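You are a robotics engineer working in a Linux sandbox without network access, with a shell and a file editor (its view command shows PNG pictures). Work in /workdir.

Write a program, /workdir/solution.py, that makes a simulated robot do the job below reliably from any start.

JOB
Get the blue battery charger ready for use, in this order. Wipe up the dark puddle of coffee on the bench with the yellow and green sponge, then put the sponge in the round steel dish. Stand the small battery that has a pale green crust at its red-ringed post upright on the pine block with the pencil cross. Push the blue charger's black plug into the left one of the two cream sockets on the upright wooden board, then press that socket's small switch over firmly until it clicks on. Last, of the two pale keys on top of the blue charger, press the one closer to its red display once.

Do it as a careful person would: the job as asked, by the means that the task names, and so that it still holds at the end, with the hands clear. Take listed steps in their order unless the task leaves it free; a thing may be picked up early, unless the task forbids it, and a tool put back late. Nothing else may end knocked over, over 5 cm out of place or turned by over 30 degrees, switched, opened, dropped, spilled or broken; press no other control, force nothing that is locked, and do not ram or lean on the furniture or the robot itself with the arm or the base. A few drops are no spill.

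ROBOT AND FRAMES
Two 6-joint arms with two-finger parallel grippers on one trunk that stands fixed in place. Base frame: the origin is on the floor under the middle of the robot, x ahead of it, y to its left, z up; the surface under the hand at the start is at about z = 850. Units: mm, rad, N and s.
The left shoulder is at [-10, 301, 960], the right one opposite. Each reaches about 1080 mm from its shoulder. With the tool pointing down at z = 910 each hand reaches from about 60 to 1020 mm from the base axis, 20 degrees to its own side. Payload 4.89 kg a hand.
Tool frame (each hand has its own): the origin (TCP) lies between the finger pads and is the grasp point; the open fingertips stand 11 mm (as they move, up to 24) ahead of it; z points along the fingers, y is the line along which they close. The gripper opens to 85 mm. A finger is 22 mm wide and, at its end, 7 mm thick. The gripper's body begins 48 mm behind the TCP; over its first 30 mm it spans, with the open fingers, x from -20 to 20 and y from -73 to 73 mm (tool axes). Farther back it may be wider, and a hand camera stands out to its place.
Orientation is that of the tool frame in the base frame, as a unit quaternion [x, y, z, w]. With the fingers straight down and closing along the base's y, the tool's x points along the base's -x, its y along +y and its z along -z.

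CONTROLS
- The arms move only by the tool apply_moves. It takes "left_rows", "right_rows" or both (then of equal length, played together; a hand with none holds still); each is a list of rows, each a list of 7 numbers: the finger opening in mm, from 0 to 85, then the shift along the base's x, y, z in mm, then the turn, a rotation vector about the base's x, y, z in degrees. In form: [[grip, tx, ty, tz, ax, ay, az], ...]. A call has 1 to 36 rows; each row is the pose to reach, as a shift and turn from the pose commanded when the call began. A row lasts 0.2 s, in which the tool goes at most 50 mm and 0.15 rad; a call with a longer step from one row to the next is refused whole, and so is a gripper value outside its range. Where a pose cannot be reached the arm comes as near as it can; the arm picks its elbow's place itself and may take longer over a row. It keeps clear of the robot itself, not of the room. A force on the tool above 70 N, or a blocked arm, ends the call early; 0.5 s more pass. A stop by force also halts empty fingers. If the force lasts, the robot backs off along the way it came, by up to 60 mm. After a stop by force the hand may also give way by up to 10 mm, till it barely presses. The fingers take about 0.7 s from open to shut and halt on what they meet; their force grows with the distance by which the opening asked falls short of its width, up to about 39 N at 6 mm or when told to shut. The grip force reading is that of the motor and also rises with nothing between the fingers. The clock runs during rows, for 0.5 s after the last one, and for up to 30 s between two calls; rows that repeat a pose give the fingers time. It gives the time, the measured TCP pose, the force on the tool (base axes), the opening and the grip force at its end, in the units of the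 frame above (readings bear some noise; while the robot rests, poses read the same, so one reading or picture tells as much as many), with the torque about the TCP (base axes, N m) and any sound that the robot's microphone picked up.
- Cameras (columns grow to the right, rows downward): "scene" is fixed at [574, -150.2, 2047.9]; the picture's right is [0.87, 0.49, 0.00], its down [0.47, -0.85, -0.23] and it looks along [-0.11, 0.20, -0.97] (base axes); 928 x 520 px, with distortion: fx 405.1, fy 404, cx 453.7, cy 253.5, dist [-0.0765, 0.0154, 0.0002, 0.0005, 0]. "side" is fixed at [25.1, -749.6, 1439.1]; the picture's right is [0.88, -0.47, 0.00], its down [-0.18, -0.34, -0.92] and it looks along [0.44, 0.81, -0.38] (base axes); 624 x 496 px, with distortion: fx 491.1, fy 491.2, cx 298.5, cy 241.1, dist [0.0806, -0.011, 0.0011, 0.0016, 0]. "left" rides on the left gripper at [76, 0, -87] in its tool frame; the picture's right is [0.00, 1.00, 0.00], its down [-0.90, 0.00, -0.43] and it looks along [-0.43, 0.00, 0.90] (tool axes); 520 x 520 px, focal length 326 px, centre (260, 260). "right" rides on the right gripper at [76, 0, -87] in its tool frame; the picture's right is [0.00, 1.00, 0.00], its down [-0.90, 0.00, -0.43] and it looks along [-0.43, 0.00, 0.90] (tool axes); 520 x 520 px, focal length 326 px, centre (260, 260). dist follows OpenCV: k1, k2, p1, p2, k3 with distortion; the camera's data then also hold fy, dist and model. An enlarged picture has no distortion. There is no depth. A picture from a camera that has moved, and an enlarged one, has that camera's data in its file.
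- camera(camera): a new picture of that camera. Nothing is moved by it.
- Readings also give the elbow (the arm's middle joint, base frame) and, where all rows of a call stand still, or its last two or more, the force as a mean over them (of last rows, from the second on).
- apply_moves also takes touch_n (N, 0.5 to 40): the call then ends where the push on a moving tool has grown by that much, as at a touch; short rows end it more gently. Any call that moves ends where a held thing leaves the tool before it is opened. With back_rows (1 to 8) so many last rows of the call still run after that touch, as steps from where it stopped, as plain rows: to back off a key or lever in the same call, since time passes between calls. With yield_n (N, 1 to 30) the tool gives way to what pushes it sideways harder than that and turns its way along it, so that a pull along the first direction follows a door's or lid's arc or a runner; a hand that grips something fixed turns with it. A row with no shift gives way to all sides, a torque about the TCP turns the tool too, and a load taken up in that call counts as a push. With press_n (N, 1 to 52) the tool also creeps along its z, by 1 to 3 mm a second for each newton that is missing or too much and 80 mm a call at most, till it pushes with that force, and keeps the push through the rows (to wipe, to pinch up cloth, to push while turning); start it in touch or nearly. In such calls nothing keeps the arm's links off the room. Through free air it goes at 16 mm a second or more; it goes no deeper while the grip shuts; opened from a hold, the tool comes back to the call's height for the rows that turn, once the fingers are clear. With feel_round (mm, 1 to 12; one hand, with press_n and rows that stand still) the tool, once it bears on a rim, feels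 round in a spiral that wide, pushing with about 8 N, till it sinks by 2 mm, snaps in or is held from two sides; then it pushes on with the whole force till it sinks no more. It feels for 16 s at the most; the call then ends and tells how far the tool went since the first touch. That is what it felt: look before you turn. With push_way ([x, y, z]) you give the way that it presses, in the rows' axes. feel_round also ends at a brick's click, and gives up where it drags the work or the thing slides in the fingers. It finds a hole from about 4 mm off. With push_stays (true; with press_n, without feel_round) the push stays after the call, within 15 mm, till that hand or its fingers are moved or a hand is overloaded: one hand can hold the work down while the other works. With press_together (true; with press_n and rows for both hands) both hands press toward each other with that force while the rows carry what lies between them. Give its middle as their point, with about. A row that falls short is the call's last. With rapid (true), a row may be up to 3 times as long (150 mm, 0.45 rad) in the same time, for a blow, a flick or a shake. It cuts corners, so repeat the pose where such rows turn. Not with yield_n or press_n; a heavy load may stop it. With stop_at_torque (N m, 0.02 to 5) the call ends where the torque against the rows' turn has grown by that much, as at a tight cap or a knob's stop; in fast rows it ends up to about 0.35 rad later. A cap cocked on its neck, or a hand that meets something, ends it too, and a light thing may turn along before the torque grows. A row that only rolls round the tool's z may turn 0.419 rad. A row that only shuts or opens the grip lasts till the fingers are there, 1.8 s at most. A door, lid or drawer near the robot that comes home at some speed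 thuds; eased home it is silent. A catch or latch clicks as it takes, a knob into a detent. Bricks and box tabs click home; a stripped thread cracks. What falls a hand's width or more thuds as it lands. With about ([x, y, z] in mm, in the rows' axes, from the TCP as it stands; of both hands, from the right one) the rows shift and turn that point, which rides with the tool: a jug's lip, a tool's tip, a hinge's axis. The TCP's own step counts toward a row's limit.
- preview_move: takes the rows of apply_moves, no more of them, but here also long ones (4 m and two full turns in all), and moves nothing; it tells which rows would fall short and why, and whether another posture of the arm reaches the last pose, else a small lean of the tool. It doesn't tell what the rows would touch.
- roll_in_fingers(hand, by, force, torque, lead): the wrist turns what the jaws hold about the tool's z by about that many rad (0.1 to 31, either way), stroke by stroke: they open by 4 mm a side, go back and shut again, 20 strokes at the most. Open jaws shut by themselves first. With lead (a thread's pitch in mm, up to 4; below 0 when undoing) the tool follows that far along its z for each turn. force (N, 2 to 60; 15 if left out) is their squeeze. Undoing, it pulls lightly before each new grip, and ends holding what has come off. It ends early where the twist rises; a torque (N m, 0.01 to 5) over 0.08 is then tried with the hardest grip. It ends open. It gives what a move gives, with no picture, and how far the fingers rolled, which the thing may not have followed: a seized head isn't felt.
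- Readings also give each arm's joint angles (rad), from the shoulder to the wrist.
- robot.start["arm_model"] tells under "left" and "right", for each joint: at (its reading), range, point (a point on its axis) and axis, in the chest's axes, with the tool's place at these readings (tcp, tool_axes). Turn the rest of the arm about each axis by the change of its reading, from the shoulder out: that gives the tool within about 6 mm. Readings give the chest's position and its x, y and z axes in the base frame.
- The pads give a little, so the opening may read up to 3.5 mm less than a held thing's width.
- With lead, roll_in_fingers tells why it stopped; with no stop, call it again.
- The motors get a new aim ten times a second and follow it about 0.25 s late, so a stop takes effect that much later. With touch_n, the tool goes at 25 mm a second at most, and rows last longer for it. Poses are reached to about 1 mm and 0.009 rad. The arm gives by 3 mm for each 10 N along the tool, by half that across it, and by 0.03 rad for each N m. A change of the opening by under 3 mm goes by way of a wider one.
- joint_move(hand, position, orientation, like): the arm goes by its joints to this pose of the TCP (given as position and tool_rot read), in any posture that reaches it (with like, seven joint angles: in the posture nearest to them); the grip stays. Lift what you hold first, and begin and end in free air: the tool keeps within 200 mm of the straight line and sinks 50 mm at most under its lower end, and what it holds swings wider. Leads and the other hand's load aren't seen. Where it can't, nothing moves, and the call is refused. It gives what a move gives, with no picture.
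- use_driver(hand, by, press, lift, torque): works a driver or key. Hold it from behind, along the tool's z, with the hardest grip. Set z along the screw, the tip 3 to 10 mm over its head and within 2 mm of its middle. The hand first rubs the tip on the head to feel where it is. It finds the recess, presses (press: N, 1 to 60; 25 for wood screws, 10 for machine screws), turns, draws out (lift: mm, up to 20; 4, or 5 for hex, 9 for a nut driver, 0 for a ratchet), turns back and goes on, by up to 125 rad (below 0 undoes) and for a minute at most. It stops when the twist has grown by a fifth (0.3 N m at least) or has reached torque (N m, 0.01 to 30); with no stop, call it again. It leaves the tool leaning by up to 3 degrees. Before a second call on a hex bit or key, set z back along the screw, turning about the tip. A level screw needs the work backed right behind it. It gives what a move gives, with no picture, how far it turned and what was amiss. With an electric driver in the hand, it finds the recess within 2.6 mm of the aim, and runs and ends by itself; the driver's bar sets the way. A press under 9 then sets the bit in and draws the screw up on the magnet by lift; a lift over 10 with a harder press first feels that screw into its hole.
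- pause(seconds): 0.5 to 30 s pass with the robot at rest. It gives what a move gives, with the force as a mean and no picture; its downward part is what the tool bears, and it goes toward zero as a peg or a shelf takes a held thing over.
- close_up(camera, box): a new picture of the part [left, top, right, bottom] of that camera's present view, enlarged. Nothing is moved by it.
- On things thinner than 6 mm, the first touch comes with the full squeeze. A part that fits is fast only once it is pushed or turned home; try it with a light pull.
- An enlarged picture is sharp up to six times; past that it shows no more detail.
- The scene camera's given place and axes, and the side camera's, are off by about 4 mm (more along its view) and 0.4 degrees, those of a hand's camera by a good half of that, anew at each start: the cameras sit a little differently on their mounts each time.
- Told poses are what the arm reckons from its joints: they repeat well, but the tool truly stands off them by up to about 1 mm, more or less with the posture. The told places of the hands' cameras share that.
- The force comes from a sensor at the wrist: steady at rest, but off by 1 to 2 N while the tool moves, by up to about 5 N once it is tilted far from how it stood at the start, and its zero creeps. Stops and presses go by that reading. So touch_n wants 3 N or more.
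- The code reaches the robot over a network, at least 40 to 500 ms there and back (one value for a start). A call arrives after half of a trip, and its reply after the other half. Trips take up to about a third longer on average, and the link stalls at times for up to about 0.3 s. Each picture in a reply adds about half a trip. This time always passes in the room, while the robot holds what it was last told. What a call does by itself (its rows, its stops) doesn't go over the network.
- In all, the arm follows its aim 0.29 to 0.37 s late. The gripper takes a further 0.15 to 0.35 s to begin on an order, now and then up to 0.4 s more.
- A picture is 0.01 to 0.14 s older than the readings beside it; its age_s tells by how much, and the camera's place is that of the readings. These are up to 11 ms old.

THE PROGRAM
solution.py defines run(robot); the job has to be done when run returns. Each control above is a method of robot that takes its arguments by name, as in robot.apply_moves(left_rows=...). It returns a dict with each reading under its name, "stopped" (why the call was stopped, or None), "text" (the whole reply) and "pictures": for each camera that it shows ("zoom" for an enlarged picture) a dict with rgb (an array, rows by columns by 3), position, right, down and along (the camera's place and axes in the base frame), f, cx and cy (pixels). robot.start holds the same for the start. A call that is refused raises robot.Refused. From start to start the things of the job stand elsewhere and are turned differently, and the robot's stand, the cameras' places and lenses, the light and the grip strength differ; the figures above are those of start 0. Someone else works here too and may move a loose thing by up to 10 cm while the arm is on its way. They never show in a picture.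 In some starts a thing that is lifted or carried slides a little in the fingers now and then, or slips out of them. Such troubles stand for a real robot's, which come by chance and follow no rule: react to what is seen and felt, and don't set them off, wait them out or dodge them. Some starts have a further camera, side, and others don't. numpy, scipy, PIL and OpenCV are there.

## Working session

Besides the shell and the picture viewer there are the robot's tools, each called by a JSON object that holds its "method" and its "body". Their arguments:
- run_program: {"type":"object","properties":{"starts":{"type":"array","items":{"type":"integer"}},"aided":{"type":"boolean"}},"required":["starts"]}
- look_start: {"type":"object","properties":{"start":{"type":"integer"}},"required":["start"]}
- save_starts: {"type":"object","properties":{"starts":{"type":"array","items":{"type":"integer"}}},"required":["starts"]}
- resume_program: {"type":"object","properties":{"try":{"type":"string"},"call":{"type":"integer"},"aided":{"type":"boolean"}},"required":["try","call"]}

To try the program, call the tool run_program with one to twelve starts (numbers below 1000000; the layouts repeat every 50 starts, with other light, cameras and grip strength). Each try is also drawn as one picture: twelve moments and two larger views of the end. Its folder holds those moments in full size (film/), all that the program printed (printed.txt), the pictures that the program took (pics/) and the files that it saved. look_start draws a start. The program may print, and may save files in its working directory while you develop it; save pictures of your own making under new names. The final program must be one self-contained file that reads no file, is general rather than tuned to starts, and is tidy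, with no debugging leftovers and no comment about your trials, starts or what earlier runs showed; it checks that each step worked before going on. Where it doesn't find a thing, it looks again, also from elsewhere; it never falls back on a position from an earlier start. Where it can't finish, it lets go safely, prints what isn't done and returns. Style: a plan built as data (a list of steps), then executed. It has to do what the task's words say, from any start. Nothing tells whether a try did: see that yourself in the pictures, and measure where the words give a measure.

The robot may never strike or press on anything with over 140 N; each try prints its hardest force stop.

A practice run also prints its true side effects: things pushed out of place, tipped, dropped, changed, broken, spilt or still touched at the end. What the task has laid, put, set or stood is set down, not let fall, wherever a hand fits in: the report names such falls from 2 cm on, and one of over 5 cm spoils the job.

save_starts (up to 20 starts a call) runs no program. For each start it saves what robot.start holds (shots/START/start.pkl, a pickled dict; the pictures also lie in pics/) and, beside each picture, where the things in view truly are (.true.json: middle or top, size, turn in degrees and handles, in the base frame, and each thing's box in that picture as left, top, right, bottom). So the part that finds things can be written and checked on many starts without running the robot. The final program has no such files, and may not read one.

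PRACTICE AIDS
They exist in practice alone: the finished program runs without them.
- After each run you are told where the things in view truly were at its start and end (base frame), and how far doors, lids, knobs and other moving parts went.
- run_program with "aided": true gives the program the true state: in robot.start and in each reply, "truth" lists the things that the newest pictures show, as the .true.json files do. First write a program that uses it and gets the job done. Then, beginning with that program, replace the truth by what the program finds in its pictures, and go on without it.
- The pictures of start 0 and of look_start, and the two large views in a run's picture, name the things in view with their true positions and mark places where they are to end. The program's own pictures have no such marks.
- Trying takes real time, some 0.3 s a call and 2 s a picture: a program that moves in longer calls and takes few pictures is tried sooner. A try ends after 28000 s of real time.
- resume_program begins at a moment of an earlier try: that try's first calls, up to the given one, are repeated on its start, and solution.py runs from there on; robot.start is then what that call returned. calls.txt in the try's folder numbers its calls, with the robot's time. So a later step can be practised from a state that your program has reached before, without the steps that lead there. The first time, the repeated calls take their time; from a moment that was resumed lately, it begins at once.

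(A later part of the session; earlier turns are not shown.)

```bash
cd /workdir && cat src/f_room.py src/g_job.py
```

```text
# ---------------------------------------------------------------- keeping clear

REST = {"left": Pose([360, 440, 1260], DOWN), "right": Pose([340, -420, 1260], DOWN)}
CLUTTER = 40.0          # height kept free above the bench for all but the fingers
HAND_BALLS = np.array([(0, y, -64, 21) for y in (-52, -26, 0, 26, 52)] + [(0, y, -88, 36) for y in (-10, 10)]
                      + [(0, 0, z, 40) for z in (-120, -150, -180, -210)] + [(0, 0, -242, 50), (0, 0, -275, 48)]
                      + [(-40, 0, -103, 26), (55, 0, -108, 16), (83, 0, -100, 23)], float)


def finger_balls(opening):
    """The fingers as balls (x, y, z, radius) in the tool frame."""
    tip, half = tip_reach(opening), opening / 2
    return np.array([ball for side in (-1, 1) for ball in
                     [(x, side * (half + 4 + lean), tip - back, 5 + lean) for x in (-6, 6)
                      for back, lean in ((5, 0), (15, 1), (26, 2), (37, 3))]
                     + [(0, side * (0.7 * half + 26), tip - 55, 15)]], float)


def placed(pose, balls):
    return np.c_[pose(balls[:, :3]), balls[:, 3]]


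def box_balls(frame, size, radius):
    """Balls that fill a box hanging below its top face."""
    spans = [np.linspace(radius, extent - radius, max(1, math.ceil(extent / radius / 1.5))) for extent in size]
    points = np.stack(np.meshgrid(*spans), -1).reshape(-1, 3) - size * [0.5, 0.5, 1]
    return np.c_[frame(points), np.full(len(points), radius)]


def link_balls(solution):
    chain = [solution[name] for name in ("hub", "bend", "forearm_end", "elbow")]
    return np.array([(*(a + t * (b - a)), 50) for a, b, count in zip(chain, chain[1:], (2, 2, 7))
                     for t in np.arange(1, count + 1) / count])


def ball_gap(a, b):
    return float((np.linalg.norm(a[:, None, :3] - b[None, :, :3], axis=2) - a[:, None, 3] - b[None, :, 3]).min())


def box_gaps(balls, frame, low, high):
    local = frame.inv()(balls[:, :3])
    outside = np.maximum(np.array(low) - local, local - np.array(high))
    return np.linalg.norm(np.maximum(outside, 0), axis=1) + np.minimum(outside.max(1), 0) - balls[:, 3]


def top_box(size):
    return -size * [0.5, 0.5, 1], size * [0.5, 0.5, 0]


# Boxes (low corner, high corner) that each thing fills, in its own frame.
SOLIDS = {
    "sponge": [top_box(SPONGE_SIZE)],
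    "block": [top_box(BLOCK_SIZE)],
    "battery": [top_box(BATTERY_SIZE), ((-70, -16, 0), (70, 16, 17))],
    "dish": [((-a, -b, -DISH_HEIGHT), (a, b, 0)) for a, b in ((74, 30), (57, 57), (30, 74))],
    "plug": [((-20, -20, -27), (33, 20, 17))],
    "charger": [((-125, -125, -92), (95, 125, -2))],
    "sockets": [((-92, -170, 34), (140, 70, 70)),           # the board
                ((-30, -130, 0), (30, 30, 36)),             # the round bosses
                ((-76, -138, 6), (-28, 38, 36)),            # the switch boxes
                ((-52, -112, -18), (-43, 14, 6)),           # the levers
                ((20, -340, -180), (140, -150, 60)),        # what stands to the right of them
                ((35, 70, 20), (140, 400, 300)),            # the leads to the left of them
                ((-600, -900, 300), (140, 1400, 600))],     # the back wall
}


class Room:
    """What is known of the things on the bench, and ways past them."""

    def __init__(self, rig):
        self.rig = rig
        self.known, self.stand = {}, {}
        self.load = {hand: None for hand in HANDS}       # (name, balls in the tool frame)

    def body(self, hand, pose, opening=None):
        """The fingers, and the rest of hand and arm, as balls; None where the arm cannot take the pose."""
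        solution = self.rig.arms[hand].reaches(pose)
        if solution is None:
            return None
        fingers = placed(pose, finger_balls(self.rig.opening(hand) if opening is None else opening))
        return fingers, np.vstack([placed(pose, HAND_BALLS), link_balls(solution)])

    def arm_balls(self, hand):
        """The whole arm as it stands."""
        if self.stand.get(hand, (None,))[0] is not self.rig.now:
            pose = self.rig.pose(hand)
            solution = self.rig.arms[hand].solve(pose)
            parts = [placed(pose, finger_balls(self.rig.opening(hand))), placed(pose, HAND_BALLS)]
            self.stand[hand] = (self.rig.now, np.vstack(parts + ([link_balls(solution)] if solution else [])))
        return self.stand[hand][1]

    def things_gap(self, balls, ignore=()):
        held = [load[0] for load in self.load.values() if load]
        return min([999.0] + [box_gaps(balls, self.known[name], *box).min() for name in self.known
                              if name not in ignore and name not in held for box in SOLIDS.get(name, ())])

    def gap(self, hand, pose, ignore=(), opening=None):
        """How far (mm) the arm in that pose stays from everything; very negative if it cannot get there."""
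        body = self.body(hand, pose, opening)
        if body is None:
            return -999.0
        fingers, rest = body
        balls = np.vstack([fingers, rest] + ([placed(pose, self.load[hand][1])] if self.load[hand] else []))
        gaps = [self.things_gap(balls, ignore), (balls[:, 2] - balls[:, 3]).min() - BENCH + 6,
                (rest[:, 2] - rest[:, 3]).min() - BENCH - CLUTTER + 10]
        if "arm" not in ignore:
            gaps.append(ball_gap(np.vstack([fingers, rest]), self.arm_balls(OTHER[hand])) - 5)
        return float(min(gaps))

    def way_gap(self, hand, poses, ignore=(), opening=None):
        """The least gap along straight moves through the poses."""
        least, arm = 999.0, self.rig.arms[hand]
        for a, b in zip(poses, poses[1:]):
            at = arm.between(a, b)
            swept = sum(at(t / 4).angle_to(at((t + 1) / 4)) for t in range(4))
            count, before = 2 + int(np.linalg.norm(b.p - a.p) / 20 + swept / 7), None
            for t in np.linspace(0, 1, count):
                solution = arm.solve(at(t))
                if solution is None or (before is not None and np.abs(solution["joints"] - before).max() > 45):
                    return -999.0
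                before, least = solution["joints"], min(least, self.gap(hand, at(t), ignore, opening))
        return least

    def way(self, hand, here, target, ignore=(), margin=14.0):
        """Poses through which the hand gets from here to the target untouched, or None."""
        ends = min(self.gap(hand, here, ignore), self.gap(hand, target, ignore))
        if self.gap(hand, target, ignore) < -3:
            return None
        need, top = min(margin, ends - 1.5), max(here.p[2], target.p[2])
        ways = [[]]
        for height in (top, top + 50, top + 120, top + 200):
            a, b = (Pose([*pose.p[:2], height], pose.R) for pose in (here, target))
            ways += [[a, b], [a, Pose(a.p, b.R), b], [a, Pose(b.p, a.R), b]]
        for home in (REST[hand], Pose([400, REST[hand].p[1] / 2, 1180], DOWN)):
            ways += [[home], [here.shifted(80 * UP), home, target.shifted(80 * UP)],
                     [here.backed(80), home, target.backed(80)]]
        for via in ways:
            if self.way_gap(hand, [here, *via, target], ignore) >= need:
                poses = [here, *via, target]
                return [b for a, b in zip(poses, poses[1:])
                        if b is target or np.linalg.norm(b.p - a.p) > 1 or a.angle_to(b) > 1]
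        return None

    def travel(self, hand, target, ignore=(), margin=14.0, **pace):
        way = self.way(hand, self.rig.pose(hand), target, ignore, margin)
        if way is None:
            raise Trouble(f"the {hand} hand has no clear way")
        self.rig.move(hand, *way, **pace)

    def travel_to_any(self, hand, targets, least=12.0, margin=14.0, **pace):
        """Goes to the first of the poses that is free and can be got to; returns it."""
        for target in targets:
            if self.gap(hand, target) >= least:
                way = self.way(hand, self.rig.pose(hand), target, margin=margin)
                if way is not None:
                    self.rig.move(hand, *way, **pace)
                    return target
        raise Trouble(f"the {hand} hand has no room")

    def in_sight(self, pose, point, ignore=()):
        """Whether a hand in that pose has a free line from its camera to the point."""
        line = point + np.linspace(0.08, 1, 24)[:, None] * (pose(CAMERA_AT) - point)
        return self.things_gap(np.c_[line, np.full(24, 22.0)], ignore) > 0


# ---------------------------------------------------------------- looking and handling

FINDERS = {"sockets": find_sockets, "charger": find_charger, "puddle": find_puddle, "sponge": find_sponge,
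           "dish": find_dish, "block": find_block, "battery": find_battery}
BACK_AREA = (vec(720, 0, BENCH), (240, 620))
LOOKOUTS = (("left", (380, 330, 1300)), ("right", (380, -170, 1300)), ("right", (380, -330, 1280)),
            ("left", (420, 120, 1220)), ("left", (400, 520, 1220)), ("right", (480, -120, 1200)),
            ("right", (300, -60, 1200)), ("left", (600, 300, 1250)))


def pointing_down(point, yaw=0.0):
    return Pose(point, turn("z", yaw) @ DOWN)


def hovering(point, height, yaw=0.0):
    """Poses for a look down at a point, the best first."""
    return [pointing_down([point[0] - back, point[1], point[2] + height + higher], yaw + swing)
            for higher in (0, 50, 110) for back in (0, 50) for swing in (0, 40, -40)]


def apart(a, b):
    """Level distance (mm) and turn (degrees) between two poses of a box."""
    return np.linalg.norm((a.p - b.p)[:2]), abs(wrap(heading(a.R[:, 0]) - heading(b.R[:, 0]), 180))


class Bench:
    """Finding, taking and putting down things."""

    def __init__(self, robot):
        self.rig = Rig(robot)
        self.room = Room(self.rig)
        self.known, self.load = self.room.known, self.room.load
        self.held = {}              # hand: (name, the thing's pose in the tool frame, opening when taken)
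        self.taken_from = {}
        self.wet = None             # points of the puddle as first seen

    def blind_spots(self, view, camera, with_load=True):
        for hand in HANDS:
            if hand != camera:
                view.hide_balls(self.room.arm_balls(hand))
            if with_load and hand in self.held:
                name, inside, _ = self.held[hand]
                for low, high in SOLIDS[name]:
                    view.hide((self.rig.pose(hand) @ inside)(corners(np.array(low) - 5, np.array(high) + 5)))
        return view

    def look(self, camera):
        return self.blind_spots(picture(self.rig, camera), camera)

    def calibrate(self, hand, picture_data):
        """Measures how a hand's camera sits; tells whether that worked."""
        error, share = mount_error(picture_data, self.rig.opening(hand))
        if share > 0.6:
            self.rig.camera_error[hand] = error
        return share > 0.6

    def detect(self, view, name, area):
        """A finder's result; the sponge may also lie in the dish or on the block, the battery stand on the block."""
        found = FINDERS[name](view, area)
        for support, floor in (("dish", BENCH + DISH_FLOOR), ("block", BENCH + BLOCK_SIZE[2])):
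            if support in self.known and (name, support) in (("sponge", "dish"), ("sponge", "block"), ("battery", "block")):
                under = self.known[support]
                if np.all(np.abs(under.p - area[0])[:2] < np.array(area[1]) + 50):
                    raised = FINDERS[name](view, (under.p, 150), floor)
                    if raised and box_gaps(np.array([[*raised[1].p[:2], under.p[2], 0]]), under, *SOLIDS[support][-1])[0] <= 0:
                        found = raised
        return found

    def search(self, names):
        """Looks over the bench from one place after another till the things are found."""
        scores = {}

        def note(view, trust):
            for name in names:
                if scores.get(name, 0) < 0.8:
                    found = self.detect(view, name, BACK_AREA if name in ("sockets", "charger") else BENCH_AREA)
                    if found and trust * found[0] > scores.get(name, 0):
                        scores[name], self.known[name] = trust * found[0], found[1]
        if self.held:
            self.put_back()
            raise Trouble(f"the {names[0]} is no longer where it was")
        for name in names:
            self.known.pop(name, None)
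        for count, (hand, point) in enumerate(LOOKOUTS):
            try:
                self.make_way(hand, pointing_down(point))
                self.room.travel(hand, pointing_down(point))
            except Trouble:
                continue
            note(self.look(hand), 1.0)
            if count == 1 and len(scores) < len(names):
                note(self.look("scene"), 0.6)
            if len(scores) == len(names) and (count >= 1 or min(scores.values()) > 0.7):
                return
        if len(scores) < len(names):
            raise Trouble("could not find the " + " or the ".join(name for name in names if name not in scores))

    def make_way(self, hand, pose):
        """Sends the other hand to its rest if it is near the pose."""
        body = self.room.body(hand, pose)
        if body is not None and ball_gap(np.vstack(body), self.room.arm_balls(OTHER[hand])) < 60:
            self.park(OTHER[hand])

    def park(self, hand):
        if np.linalg.norm(self.rig.pose(hand).p - REST[hand].p) > 10:
            self.room.travel(hand, REST[hand])

    def locate(self, hand, name, height=210.0, reach=190.0):
        """The thing's pose from a close look; searches the bench if it has gone. Also gives that view."""
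        for _ in range(4):
            if name not in self.known:
                self.search([name])
            last = self.known[name]
            ahead = (70, 0, 0) if hand in self.held else (0, 0, 0)
            self.make_way(hand, hovering(last.p + ahead, height)[0])
            self.room.travel_to_any(hand, hovering(last.p + ahead, height))
            view = self.look(hand)
            found = self.detect(view, name, (last.p, reach))
            if found is None:
                self.search([name])
                continue
            self.known[name] = found[1]
            if np.linalg.norm((found[1].p - last.p)[:2]) < 45:
                return found, view
        raise Trouble(f"could not get a good look at the {name}")

    def best_grasp(self, hand, name, depth, width, shifts):
        """The freest grasp across a box: (gap, pose, opening)."""
        top, options = self.known[name], []
        for flip in (0, 180):
            for shift in shifts:
                for pitch in (0, 14, -14, 28, -28):
                    for opening in (OPEN, width + 11):
                        pose = top @ Pose([shift, 0, -depth], turn("y", pitch) @ turn("z", flip) @ DOWN)
                        gap = min(self.room.gap(hand, pose.backed(back), (name, "arm"), opening) for back in (0, 25, 60))
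                        if gap > -50:
                            twist = abs(self.rig.arms[hand].solve(pose)["joints"][5])
                            cost = 0.1 * abs(shift) + 0.12 * abs(pitch) + 0.01 * twist + 0.1 * (OPEN - opening)
                            options.append((min(gap, 7.0) - cost, gap, pose, opening))
        return max(options, key=lambda option: option[0])[1:] if options else (-999.0, None, OPEN)

    def reach_round(self, hand, name, depth, width, shifts):
        """Brings the open fingers round a box, looking again at the last moment; False if there is no room."""
        self.locate(hand, name)
        for _ in range(4):
            planned = self.known[name]
            gap, grasp, opening = self.best_grasp(hand, name, depth, width, shifts)
            if gap < -1:
                return False
            self.make_way(hand, grasp)
            self.room.travel(hand, grasp.backed(depth + 85))
            found = self.detect(self.look(hand), name, (planned.p, 150))
            if found is None:
                self.locate(hand, name)
                continue
            self.known[name] = found[1]
            distance, angle = apart(found[1], planned)
            if distance < 9 and angle < 9:
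                _, grasp, opening = self.best_grasp(hand, name, depth, width, shifts)
                self.rig.set_grip(hand, opening)
                self.rig.move(hand, grasp.backed(depth + 36), mm=25)
                if self.rig.feel(hand, grasp, 7.0, mm=5.0) and np.linalg.norm(self.rig.pose(hand).p - grasp.p) > 7:
                    self.rig.move(hand, grasp.backed(depth + 85), mm=25)
                    raise Trouble(f"the fingers met something on their way round the {name}")
                return True
        raise Trouble(f"the {name} does not stay in its place")

    def close_on(self, hand, name, opening, widths, balls):
        """Shuts the fingers and notes the thing as held; its width must be within the widths."""
        width = self.rig.set_grip(hand, opening)
        if not widths[0] < width < widths[1] or self.rig.now[hand + "_finger_force"] < 2.5:
            self.rig.set_grip(hand, max(widths[1] + 12, 30))
            raise Trouble(f"the {hand} hand missed the {name}")
        inside = self.rig.pose(hand).inv() @ self.known[name]
        self.held[hand], self.load[hand] = (name, inside, width), (name, placed(inside, balls))
        if OTHER[hand] not in self.held:
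            self.taken_from[name] = self.known[name]

    def holds(self, hand):
        return (hand in self.held and self.rig.now[hand + "_finger_force"] > 2.0
                and self.rig.opening(hand) > 0.7 * self.held[hand][2])

    def check_hold(self, hand):
        if not self.holds(hand):
            raise Trouble(f"the {hand} hand lost what it held")

    def release(self, hand, opening):
        name, inside, _ = self.held.pop(hand)
        self.load[hand] = None
        if not any(other[0] == name for other in self.held.values()):
            self.known[name] = self.rig.pose(hand) @ inside
        self.rig.set_grip(hand, opening)

    def carrying(self, hand, top):
        """The tool pose that brings the held box's top to a pose, whichever way round suits the wrist."""
        inside, here = self.held[hand][1], self.rig.pose(hand)
        poses = [top @ Pose(R=turn("z", flip)) @ inside.inv() for flip in (0, 180)]
        return max(poses, key=lambda pose: min(self.room.way_gap(hand, [here, pose], ("block", "dish", "plug")), 10)
                   - 0.03 * here.angle_to(pose))

    def rise(self, hand, mm, pace=25.0):
        self.rig.move(hand, self.rig.pose(hand).shifted(mm * UP), mm=pace)

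    def recover(self):
        """After a trouble: forgets what has slipped away, and takes empty hands up out of it."""
        self.rig.call("pause", seconds=1.0)
        for hand in HANDS:
            if hand in self.held and not self.holds(hand):
                name, inside, width = self.held[hand]
                self.release(hand, min(width + 20, OPEN))
                fallen = self.known[name]
                self.known[name] = (Pose([*fallen.p[:2], BENCH + 17], DOWN) if name == "plug" else
                                    flat_pose([*fallen.p[:2], BENCH - SOLIDS[name][0][0][2]], heading(fallen.R[:, 0])))
            if hand not in self.held:
                here = self.rig.pose(hand)
                if self.room.gap(hand, here) < 25:
                    self.rig.play(hand, self.rig.steps(hand, [here.backed(70)], 15, 5))
                self.rig.set_grip(hand, OPEN)

    def set_down(self, hand):
        """Lowers what the hand holds till it stands, lets go and draws back."""
        name, _, width = self.held[hand]
        here = self.rig.pose(hand)
        self.rig.feel(hand, Pose([*here.p[:2], BENCH + 20], here.R), 12.0 if name == "battery" else 4.0)
        self.release(hand, width + 28)
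        self.rig.move(hand, self.rig.pose(hand).backed(90), mm=20)
        self.rig.set_grip(hand, OPEN)

    def resting_poses(self, name):
        return [self.taken_from[name]]

    def put_back(self):
        """Sets down whatever is held, where it was taken from."""
        if len(self.held) == 2:
            self.release("left", 32.0)
            self.recover()
        for hand in list(self.held):
            name, inside, _ = self.held[hand]
            try:
                self.park(OTHER[hand])
                self.room.travel_to_any(hand, [(pose @ inside.inv()).shifted(45 * UP) for pose in self.resting_poses(name)],
                                        least=0.0, margin=4.0, mm=20)
            except Trouble:
                print(f"The {name} is set down where the hand is.")
            self.set_down(hand)

    def let_go(self):
        self.recover()
        self.put_back()
        self.clear_hands()

    def clear_hands(self):
        for hand in HANDS:
            self.park(hand)
```

```bash
cd /workdir && cat src/h_steps.py src/d_plug.py; cat ins.py; ls runs | tail -30
```

```text
# ---------------------------------------------------------------- the steps of the job

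SPONGE_GRIP, SPONGE_DEPTH, BATTERY_DEPTH = 44.0, 1.0, 22.0
SPONGE_BALLS, BATTERY_BALLS = box_balls(Pose(), SPONGE_SIZE, 15.0), box_balls(Pose(), BATTERY_SIZE, 16.0)
CARRY = 49.0            # how high the underside of a carried thing rides above the bench


def rectangle_gap(points, frame, size):
    local = np.abs(frame.inv()(points)[:, :2]) - size[:2] / 2
    return float((np.linalg.norm(np.maximum(local, 0), axis=1) + np.minimum(local.max(1), 0)).min())


class Chores(Bench):
    """The coffee, the sponge and the battery."""

    block_doubted = None

    def look_round(self):
        for hand in HANDS:
            if not self.calibrate(hand, self.rig.robot.start["pictures"][hand]):
                self.park(hand)
                self.calibrate(hand, self.rig.call("camera", camera=hand)["pictures"][hand])
        self.search(list(FINDERS))
        for _, point in find_plugs(self.look("right"), (self.known["sockets"].p + [-150, 220, 0], (140, 220)))[:1]:
            self.known["plug"] = Pose(point - 9 * UP, DOWN)

    def take_sponge(self):
        if "left" in self.held:
            return
        if not self.reach_round("left", "sponge", SPONGE_DEPTH, SPONGE_SIZE[1], (0, 12, -12, 24, -24)):
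            raise Trouble("there is no room for the fingers round the sponge")
        self.close_on("left", "sponge", SPONGE_GRIP, (30, 64), SPONGE_BALLS)
        self.rise("left", CARRY)
        self.measure_held_sponge()

    def measure_held_sponge(self):
        self.check_hold("left")
        name, inside, width = self.held["left"]
        slide = sponge_slide(picture(self.rig, "left"), self.rig.pose("left") @ inside)
        if slide is not None and abs(slide) > 7:
            inside = inside @ Pose([slide, 0, 0])
            self.held["left"], self.load["left"] = (name, inside, width), (name, placed(inside, SPONGE_BALLS))
            if np.linalg.norm(inside.p) > 32:
                self.put_back()
                raise Trouble("the sponge is held too near its end")

    def sponge_at(self, point, yaw, above):
        return flat_pose([point[0], point[1], BENCH + SPONGE_SIZE[2] + above], yaw)

    def plan_wipe(self, wet, leads, bits):
        """Places of the sponge's middle, from a landing spot free of leads over all the wet and back; and its yaw."""
        options = []
        for way in range(0, 360, 30):
            frame = flat_pose([0, 0, BENCH], way)
            local = frame.inv()(wet)
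            (near, right), (far, left) = local[:, :2].min(0), local[:, :2].max(0)
            spare = max(0.0, left - right + 24 - SPONGE_SIZE[0])
            lanes = (left + right) / 2 + np.linspace(-spare / 2, spare / 2, 1 + math.ceil(spare / 50))
            for order in (lanes, lanes[::-1]):
                for back in (0, 20, 40, 60, 85):
                    first = near - 5 - back
                    stops = [(x, lane) for lane in order for x in (first, far - 16, near - 5)]
                    stops += [(x, lane) for lane in order[::-1] for x in (near - 5, far + 8, near - 5)][1:] + stops[:1]
                    path = frame(np.c_[stops, np.zeros(len(stops))])
                    spots = [flat_pose(point + SPONGE_SIZE[2] * UP, way + 90) for point in path]
                    room = min(min(self.room.things_gap(box_balls(spot, SPONGE_SIZE + [0, 14, 0], 15.0), ("plug",)),
                                   rectangle_gap(bits, spot, SPONGE_SIZE)) for spot in spots)
                    free = min(rectangle_gap(leads, spot, SPONGE_SIZE) for spot in (spots[0], spots[-1]))
                    merit = 3 * min(room, 12) + 3 * min(free, 22) - 0.1 * back - 0.03 * abs(wrap(way + 90, 180))
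                    options.append((merit, path, way + 90))
        return max(options, key=lambda option: option[0])[1:]

    def wipe(self, wet, leads, bits):
        path, yaw = self.plan_wipe(wet, leads, bits)
        above = self.carrying("left", self.sponge_at(path[0], yaw, CARRY))
        self.make_way("left", above)
        self.room.travel("left", above, margin=2.0, mm=30)
        self.rig.move("left", above.shifted((14 - CARRY) * UP), mm=15)
        self.rig.feel("left", above.shifted((-CARRY - 8) * UP), 4.0, mm=3.0)
        self.check_hold("left")
        begin = self.rig.pose("left")
        poses = self.rig.steps("left", [begin.shifted(point - path[0]) for point in path], 13, 5)
        for first in range(0, len(poses), 34):
            level = self.rig.pose("left").p[2] - begin.p[2]
            part = [pose.shifted(level * UP) for pose in poses[first:first + 34]]
            stopped = self.rig.play("left", part + part[-1:], press_n=6.0)
            if stopped or self.rig.pose("left").p[2] < BENCH + 24:
                break
        self.rise("left", CARRY + 2)
        self.check_hold("left")

    def still_wet(self):
        """Looks over the wiped part of the bench: the points that are still wet, and the leads seen there."""
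        middle, wet, leads = (self.wet.min(0) + self.wet.max(0)) / 2, [np.zeros((0, 3))], []
        for offset in (-48, 48):
            self.room.travel_to_any("left", hovering(middle + [62 + offset, 0, 0], 165))
            view = self.look("left")
            chart = Chart(view, Pose(middle), 170, 1.0)
            was = np.zeros(chart.seen.shape, np.uint8)
            cv2.fillConvexPoly(was, cv2.convexHull(chart.pixel(self.wet).astype(np.int32)), 1)
            black = sum(blobs(chart, blackness(chart.rgb, chart.wood), 2.5, (150, 1e6)), np.zeros_like(was))
            from_puddle, from_leads = (ndimage.distance_transform_edt(mask == 0) for mask in (was, black))
            marks = (wetness(chart) & (from_puddle < 4)) | (beads(chart) & (from_puddle < 55) & (from_leads > 15))
            for spot in blobs(chart, marks & (np.abs(chart.points[..., 0] - middle[0] - offset) < 55), 2.5, (20, 1e6)):
                if self.room.things_gap(np.array([[*chart.points[spot].mean(0)[:2], BENCH + 15, 0]])) > 18:
                    wet.append(chart.points[spot])
            leads.append(stray_things(view, middle, 190)[0])
        return np.vstack(wet), np.vstack(leads)

    def wipe_up_coffee(self):
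        if self.wet is None:
            (_, puddle, self.wet), view = self.locate("left", "puddle", height=260)
            self.strays, self.to_wipe = stray_things(view, puddle.p, 190), self.wet
        self.take_sponge()
        for drops in (30, 60, 120, 200):
            self.wipe(self.to_wipe, *self.strays)
            wet, self.strays[0] = self.still_wet()
            if len(wet) < drops:
                return
            self.to_wipe = wet
        raise Trouble("coffee is left on the bench")

    def stow_sponge(self):
        if "left" not in self.held:
            self.locate("left", "dish")
            self.take_sponge()
        else:
            self.measure_held_sponge()
        for _ in range(4):
            dish = self.known["dish"]
            here = self.rig.pose("left") @ self.held["left"][1]
            above = self.carrying("left", self.sponge_at(dish.p, heading(here.R[:, 0]), CARRY + 2))
            self.room.travel("left", above, ignore=("dish",), margin=2.0, mm=30)
            rim = fit_rim(self.look("left"), dish.p)
            if rim and rim[0] > 0.6 and apart(rim[1], dish)[0] < 9:
                break
            self.locate("left", "dish", height=170)
            if apart(self.known["dish"], dish)[0] < 6:
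                self.room.travel("left", above, ignore=("dish",), margin=2.0, mm=30)
                break
        else:
            raise Trouble("the dish does not stay in its place")
        self.rig.feel("left", above.shifted((DISH_FLOOR - CARRY - 9) * UP), 3.5, mm=3.0)
        self.check_hold("left")
        self.release("left", SPONGE_SIZE[1] + 13)
        self.rise("left", 150)
        self.rig.set_grip("left", OPEN)
        view = self.look("left")
        dish = fit_rim(view, dish.p) or find_dish(view, (dish.p, 150))
        if dish:
            self.known["dish"] = dish[1]
        sponge = find_sponge(view, (self.known["dish"].p, 150), BENCH + DISH_FLOOR)
        if sponge is None or apart(sponge[1], self.known["dish"])[0] > 20:
            raise Trouble("the sponge does not lie in the dish")
        self.known["sponge"] = sponge[1]

    def drag_battery_clear(self):
        """Takes the battery by whatever part the hand can reach, and slides it away from what stands near."""
        if not self.reach_round("right", "battery", BATTERY_DEPTH, BATTERY_SIZE[1], range(-60, 61, 15)):
            raise Trouble("there is no room for the hand at the battery")
        self.close_on("right", "battery", 0, (58, 70), BATTERY_BALLS)
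        here, balls = self.rig.pose("right"), np.vstack([HAND_BALLS, self.load["right"][1]])
        away = max((here.shifted(45 * turn("z", way)[:, 0]) for way in range(0, 360, 20)),
                   key=lambda pose: self.room.things_gap(placed(pose, balls)))
        self.rig.move("right", away, mm=8)
        self.release("right", OPEN)
        self.rig.move("right", away.backed(110), mm=20)

    def take_battery(self):
        """Lifts the battery by its middle; the torque on the wrist tells whether it hangs evenly."""
        if not self.reach_round("right", "battery", BATTERY_DEPTH, BATTERY_SIZE[1], (0, 6, -6)):
            self.drag_battery_clear()
            raise Trouble("the battery had to be moved clear first")
        empty = self.rig.wrench("right")
        self.close_on("right", "battery", 0, (58, 70), BATTERY_BALLS)
        self.rise("right", 20, pace=7.0)
        self.check_hold("right")
        load, inside = self.rig.wrench("right") - empty, self.held["right"][1]
        lever = self.rig.pose("right").R @ inside(-BATTERY_SIZE[2] / 2 * UP)
        off_centre = np.linalg.norm((load[3:] - np.cross(lever, load[:3]))[:2]) / max(-load[2], 8.0)
        if off_centre > 16:
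            self.set_down("right")
            raise Trouble("the battery is not held by its middle")
        top = self.rig.pose("right") @ inside
        self.rise("right", BENCH + CARRY - 3 + BATTERY_SIZE[2] - top.p[2], pace=10.0)

    def watch(self, hand, point, azimuths, slants, distance):
        """Brings a camera to a free place from which it sees the point."""
        poses = [camera_pose(point, azimuth, slant, distance + further)
                 for further in (0, 70) for slant in slants for azimuth in azimuths]
        self.room.travel_to_any(hand, poses, least=25.0)

    def stand_battery(self):
        if "right" not in self.held:
            self.park("left")
            self.locate("right", "block")
            self.take_battery()
        self.check_hold("right")
        block, spare = self.known["block"], CARRY - 3 - BLOCK_SIZE[2]
        above = self.carrying("right", block.shifted((BATTERY_SIZE[2] + spare) * UP))
        self.make_way("right", above)
        self.room.travel("right", above, ignore=("block", "plug"), margin=4.0, mm=18, degrees=5)
        side = -90 + wrap(heading(block.R[:, 1]) + 90, 180)
        self.watch("left", block.p, [side + d for d in (0, 25, -25, 50, -50, 75, -75)], (42, 34), 340)
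        seen, share = snap_box(self.look("left"), block, BLOCK_SIZE, 0, True)
        self.check_hold("right")
        settled = self.block_doubted is not None and max(apart(self.block_doubted, block)) < 5
        in_place = settled or (share > 0.8 and apart(seen, block)[0] < 8 and apart(seen, block)[1] < 5)
        if not (in_place and self.rig.feel("right", above.shifted((-spare - 9) * UP), 12.0, mm=2.0)):
            self.block_doubted = block
            self.rig.move("right", above, mm=10)
            self.put_back()
            raise Trouble("the block is no longer where it was")
        self.rig.play("right", [self.rig.pose("right").shifted(-k * UP) for k in (1, 2, 3, 4, 4)])
        self.check_hold("right")
        self.release("right", OPEN)
        self.rig.move("right", self.rig.pose("right").backed(90), mm=20)
        self.park("left")
        (_, battery), _ = self.locate("right", "battery", height=190)
        distance, angle = apart(battery, block)
        if battery.p[2] < block.p[2] + BATTERY_SIZE[2] - 1 or distance > 16 or angle > 12:
            raise Trouble("the battery does not stand well on the block")


# ---------------------------------------------------------------- the plug's shape and pose
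# Plug frame: origin in the middle of its face, z along the pins, x toward the sleeve of the lead.

PLUG_MIDDLE = vec(0, 0, -12.7)
PIN_LENGTH = 16.7
PINS = ((9.1, 0.0, 0.0), (-3.9, 6.8, 30.0), (-3.9, -6.8, -30.0))     # x, y, turn


def plug_parts(profile=((0, 17.3), (1.5, 18.1), (6, 18.25), (11, 18.2), (19.5, 16.8), (22, 15.6), (23.3, 13.5), (25.2, 7.0)),
               sleeve=((16, 6.85), (32, 5.1))):
    """The plug as convex parts: body, sleeve and three pins."""
    body = np.vstack([np.c_[ring(radius), np.full(48, -depth)] for depth, radius in profile])
    cone = np.vstack([np.c_[np.full(24, x), ring(radius, 24)] for x, radius in sleeve]) + PLUG_MIDDLE
    blade = corners((-3.15, -0.78, 0), (3.15, 0.78, PIN_LENGTH))
    return [body, cone] + [Pose((x, y, 0), turn("z", angle))(blade) for x, y, angle in PINS]


PLUG_PARTS = plug_parts()
LEAD_START = np.vstack([np.c_[np.full(12, x), ring(radius, 12)] for x, radius in ((30, 4.0), (44, 5.0))]) + PLUG_MIDDLE


def finger_parts(tool, opening):
    """Both fingers as convex parts in the base frame."""
    reach = tip_reach(opening)
    return [tool(corners((-11.5, side * (opening / 2 - 0.3), -60), (11.5, side * (opening / 2 + 14), reach + 0.5)))
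            for side in (-1, 1)]


def inside_hull(pixels, hull, margin):
    edge = np.roll(hull, -1, 0) - hull
    outward = np.stack([edge[:, 1], -edge[:, 0]], 1) / np.maximum(np.linalg.norm(edge, axis=1), 1e-6)[:, None]
    return (pixels @ outward.T - (hull * outward).sum(1)).max(1) < margin


def plug_outline(view, plug, blockers, with_pins):
    """Points of the plug's visible outline (plug frame), their outward normals in the picture, and their part."""
    scale = view.scale(plug.p)
    hulls, orders = [], []
    for solid in [plug(part) for part in PLUG_PARTS + [LEAD_START]] + blockers:
        pixels = view.project(solid)
        orders.append(cv2.convexHull(pixels.astype(np.float32), returnPoints=False)[:, 0])
        hulls.append(pixels[orders[-1]])
    points, normals, labels = [], [], []
    for index in range(len(PLUG_PARTS) if with_pins else 2):
        hull, solid = hulls[index], PLUG_PARTS[index][orders[index]]
        edge = np.roll(hull, -1, 0) - hull
        length = np.maximum(np.linalg.norm(edge, axis=1), 1e-6)
        begin = np.r_[0, np.cumsum(length)]
        along = np.arange(0.3 * scale, begin[-1], scale * (1.4 if index == 0 else 1.0))
        k = np.searchsorted(begin, along, side="right") - 1
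        share = ((along - begin[k]) / length[k])[:, None]
        pixels = hull[k] + share * edge[k]
        keep = sample(view.clear, pixels, cv2.INTER_NEAREST) > 0
        for other, cover in enumerate(hulls):
            if other != index:
                keep &= ~inside_hull(pixels, cover, 0.5 * scale)
        points.append((solid[k] + share * (np.roll(solid, -1, 0)[k] - solid[k]))[keep])
        normals.append((np.stack([edge[k, 1], -edge[k, 0]], 1) / length[k, None])[keep])
        labels.append(np.full(keep.sum(), index))
    return np.vstack(points), np.vstack(normals), np.concatenate(labels)


class PlugFit:
    """Fits the plug's outline to several views.

    Each view has offsets of its own (mm): two by which it is off, within its slack, and one by which its edges spread."""

    def __init__(self, views, blockers=(), slack=None):
        self.views, self.blockers = views, list(blockers)
        self.tones = [log_tones(view) for view in views]
        self.slack = slack or [1.5] * len(views)

    def measure(self, index, plug, offset, reach, with_pins):
        view = self.views[index]
        seen = plug.shifted(offset[:2] @ view.axes[:2])
        points, normals, labels = plug_outline(view, seen, self.blockers, with_pins)
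        scale = view.scale(plug.p)
        if len(points) == 0:
            return np.zeros((0, 3)), np.zeros((0, 3)), np.zeros(0), np.zeros(0), labels
        gaps, clarity = edge_offsets(self.tones[index], view.project(seen(points)), normals, max(reach * scale, 3.0),
                                     (labels < 2).astype(float))
        rays = seen(points) - view.at
        depth = rays @ view.axes[2]
        across = normals @ view.axes[:2]
        across = across - view.axes[2] * ((across * rays).sum(1) / depth)[:, None]
        gaps = gaps * depth / view.f[0] - offset[2] * (labels < 2)
        return points @ plug.R.T, across, gaps, np.clip((clarity - 0.03) / 0.12, 0, 1), labels

    def refine(self, plug, reaches, offsets=None):
        count = len(self.views)
        offsets = np.zeros((count, 3)) if offsets is None else offsets.copy()
        for reach in reaches:
            rows, gaps, weights = [], [], []
            for index, view in enumerate(self.views):
                arms, across, gap, weight, labels = self.measure(index, plug, offsets[index], reach, reach < 1.3)
                row = np.zeros((len(gap), 6 + 3 * count))
                row[:, :6] = np.c_[across, np.cross(arms, across)]
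                row[:, 6 + 3 * index:9 + 3 * index] = np.c_[across @ view.axes[:2].T, labels < 2]
                rows.append(row), gaps.append(gap), weights.append(weight * np.where(labels < 2, 1, 0.6))
            rows, gaps, weights = np.vstack(rows), np.concatenate(gaps), np.concatenate(weights)
            noise = max(0.2 * reach, 0.12)
            stiffness = np.r_[[1 / 8.0 ** 2] * 3, [1 / 0.15 ** 2] * 3, np.ravel([(slack, slack, 0.2) for slack in self.slack]) ** -2.0]
            pull = np.r_[np.zeros(6), -offsets.ravel()] * stiffness
            step = np.zeros(rows.shape[1])
            for width in (3.0, 1.5, 1.0, 1.0):
                w = 0.25 * weights / (1 + ((gaps - rows @ step) / (width * noise)) ** 2) / noise ** 2
                step = np.linalg.solve((rows.T * w) @ rows + np.diag(stiffness), (rows.T * w) @ gaps + pull)
            plug, offsets = plug.nudged(step), offsets + step[6:].reshape(count, 3)
        return plug, offsets

    def match(self, plug, offsets):
        """The share of the outline that lies on edges: of the body, the sleeve and the pins."""
        hits, labels = [], []
        for index in range(len(self.views)):
            _, _, gaps, weights, label = self.measure(index, plug, offsets[index], 1.2, True)
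            hits.append(weights * np.exp(-0.5 * (gaps / 0.3) ** 2)), labels.append(np.minimum(label, 2))
        hits, labels = np.concatenate(hits), np.concatenate(labels)
        return np.array([(hits[labels == part].sum() + prior) / ((labels == part).sum() + 10)
                         for part, prior in enumerate((0, 3, 4))])

    def best(self, guesses, keep=4):
        """The best fitting pose from any of the guesses, and how well it matches (0 to 1)."""
        def rated(found):
            return [(float(self.match(*f) @ [0.65, 0.2, 0.15]), k, f) for k, f in enumerate(found)]
        rough = sorted(rated([self.refine(guess, (4.0, 3.0, 2.0, 1.5)) for guess in guesses]), reverse=True)
        fine = rated([self.refine(f[0], (1.5, 1.5, 1.2, 1.0, 0.8, 0.8), f[1]) for _, _, f in rough[:keep]])
        score, _, (plug, self.offsets) = max(fine)
        return plug, score


def plug_shift(view, plug, blockers=()):
    """How far, across the line of sight, the plug shows from where it should be; None if it is not there."""
    fit = PlugFit([view], blockers, [3.0])
    seen, offsets = fit.refine(plug, (4.0, 3.0, 2.0, 1.5, 1.0))
    across = view.axes[:2]
    shift = (offsets[0, :2] + across @ (seen(PLUG_MIDDLE) - plug(PLUG_MIDDLE))) @ across
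    return shift if fit.match(seen, offsets)[0] > 0.4 else None


def black_depth(view, point):
    """For each pixel, how deep (mm) it lies within something black."""
    scale = view.scale(point)
    rgb = cv2.GaussianBlur(view.rgb.astype(np.float32), (0, 0), 0.3 * scale)
    mask = cv2.morphologyEx(blackness(rgb, wood_colour(rgb)).astype(np.uint8), cv2.MORPH_CLOSE, disc(0.8 * scale))
    mask = fill_glints(mask > 0, 250 * scale ** 2) & (view.clear > 0)
    return cv2.distanceTransform(np.pad(mask, 1).astype(np.uint8), cv2.DIST_L2, 5)[1:-1, 1:-1] / scale


def plug_guesses(views, near):
    """Poses to begin the fit from: the body's middle and the sleeve's way as seen, in any roll."""
    depths = [black_depth(view, near) for view in views]
    span = np.arange(-30, 31, 1.5)
    grid = near + np.stack(np.meshgrid(span, span, span), -1).reshape(-1, 3)
    middle = grid[sum(sample(depth, view.project(grid)) for view, depth in zip(views, depths)).argmax()]
    ways = np.array([turn("z", a) @ turn("y", e)[:, 0] for a in range(0, 360, 4) for e in range(-60, 46, 7)])
    reach = ways[:, None] * np.arange(21, 38, 2)[:, None]
    votes = 0
    for view, depth in zip(views, depths):
        sticks_out = np.linalg.norm(np.cross(reach, unit(middle - view.at)), axis=-1) > 21.5
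        votes = votes + (sticks_out * (np.minimum(sample(depth, view.project(middle + reach)), 4.0) - 1.0)).sum(1)
    way = ways[votes.argmax()]
    side = unit(np.cross(-UP, way))
    upright = np.stack([way, side, np.cross(way, side)], 1)
    return [Pose(middle, upright @ turn("x", roll)) @ Pose(-PLUG_MIDDLE) for roll in range(-180, 180, 20)]
import sys,re
for run in sys.argv[1:]:
    print('==',run); L=open(f'runs/{run}/log.txt').read().split('\n'); last=''
    for i,l in enumerate(L):
        if '# fit' in l and 'line_up' in ''.join(L[i-3:i]):
            m=re.match(r'\s+# fit (\S+) (\[.*?\]) (\[.*?\]) z (\[.*?\]) x (\[.*?\]) vs first guess (\S+) (\[.*?\]) off (.*)',l); print(' fit',m.group(1),m.group(3),'z',m.group(4),'x',m.group(5),'turn',m.group(6),m.group(7))
        elif re.search('# (AIM|DEPTH|Trying)',l): print(l[3:110])
        elif 'press_n' in l and 'push_way' in l:
            m=re.search(r"F(\[.*?\]).*?(\{'press_n.*?\})",l); w=re.search(r"first touch': (\[.*?\])",l); st=re.search(r'STOP .*?: (.{40})',l)
            print('  press',m.group(1),re.sub(r"'push_way.*?\]","",m.group(2)),w and w.group(1),st and st.group(1), 'SNAP' if 'snap' in l else '')
009_start1
009_start10
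009_start12
009_start15
009_start18
009_start2
009_start4
009_start5
009_start9
010_start1
011_start15
012_start12
013_start1
013_start10
013_start12
013_start15
013_start2
013_start5
014_start11
014_start13
014_start14
014_start16
014_start17
014_start19
014_start3
014_start51
014_start6
014_start62
014_start7
014_start8
```

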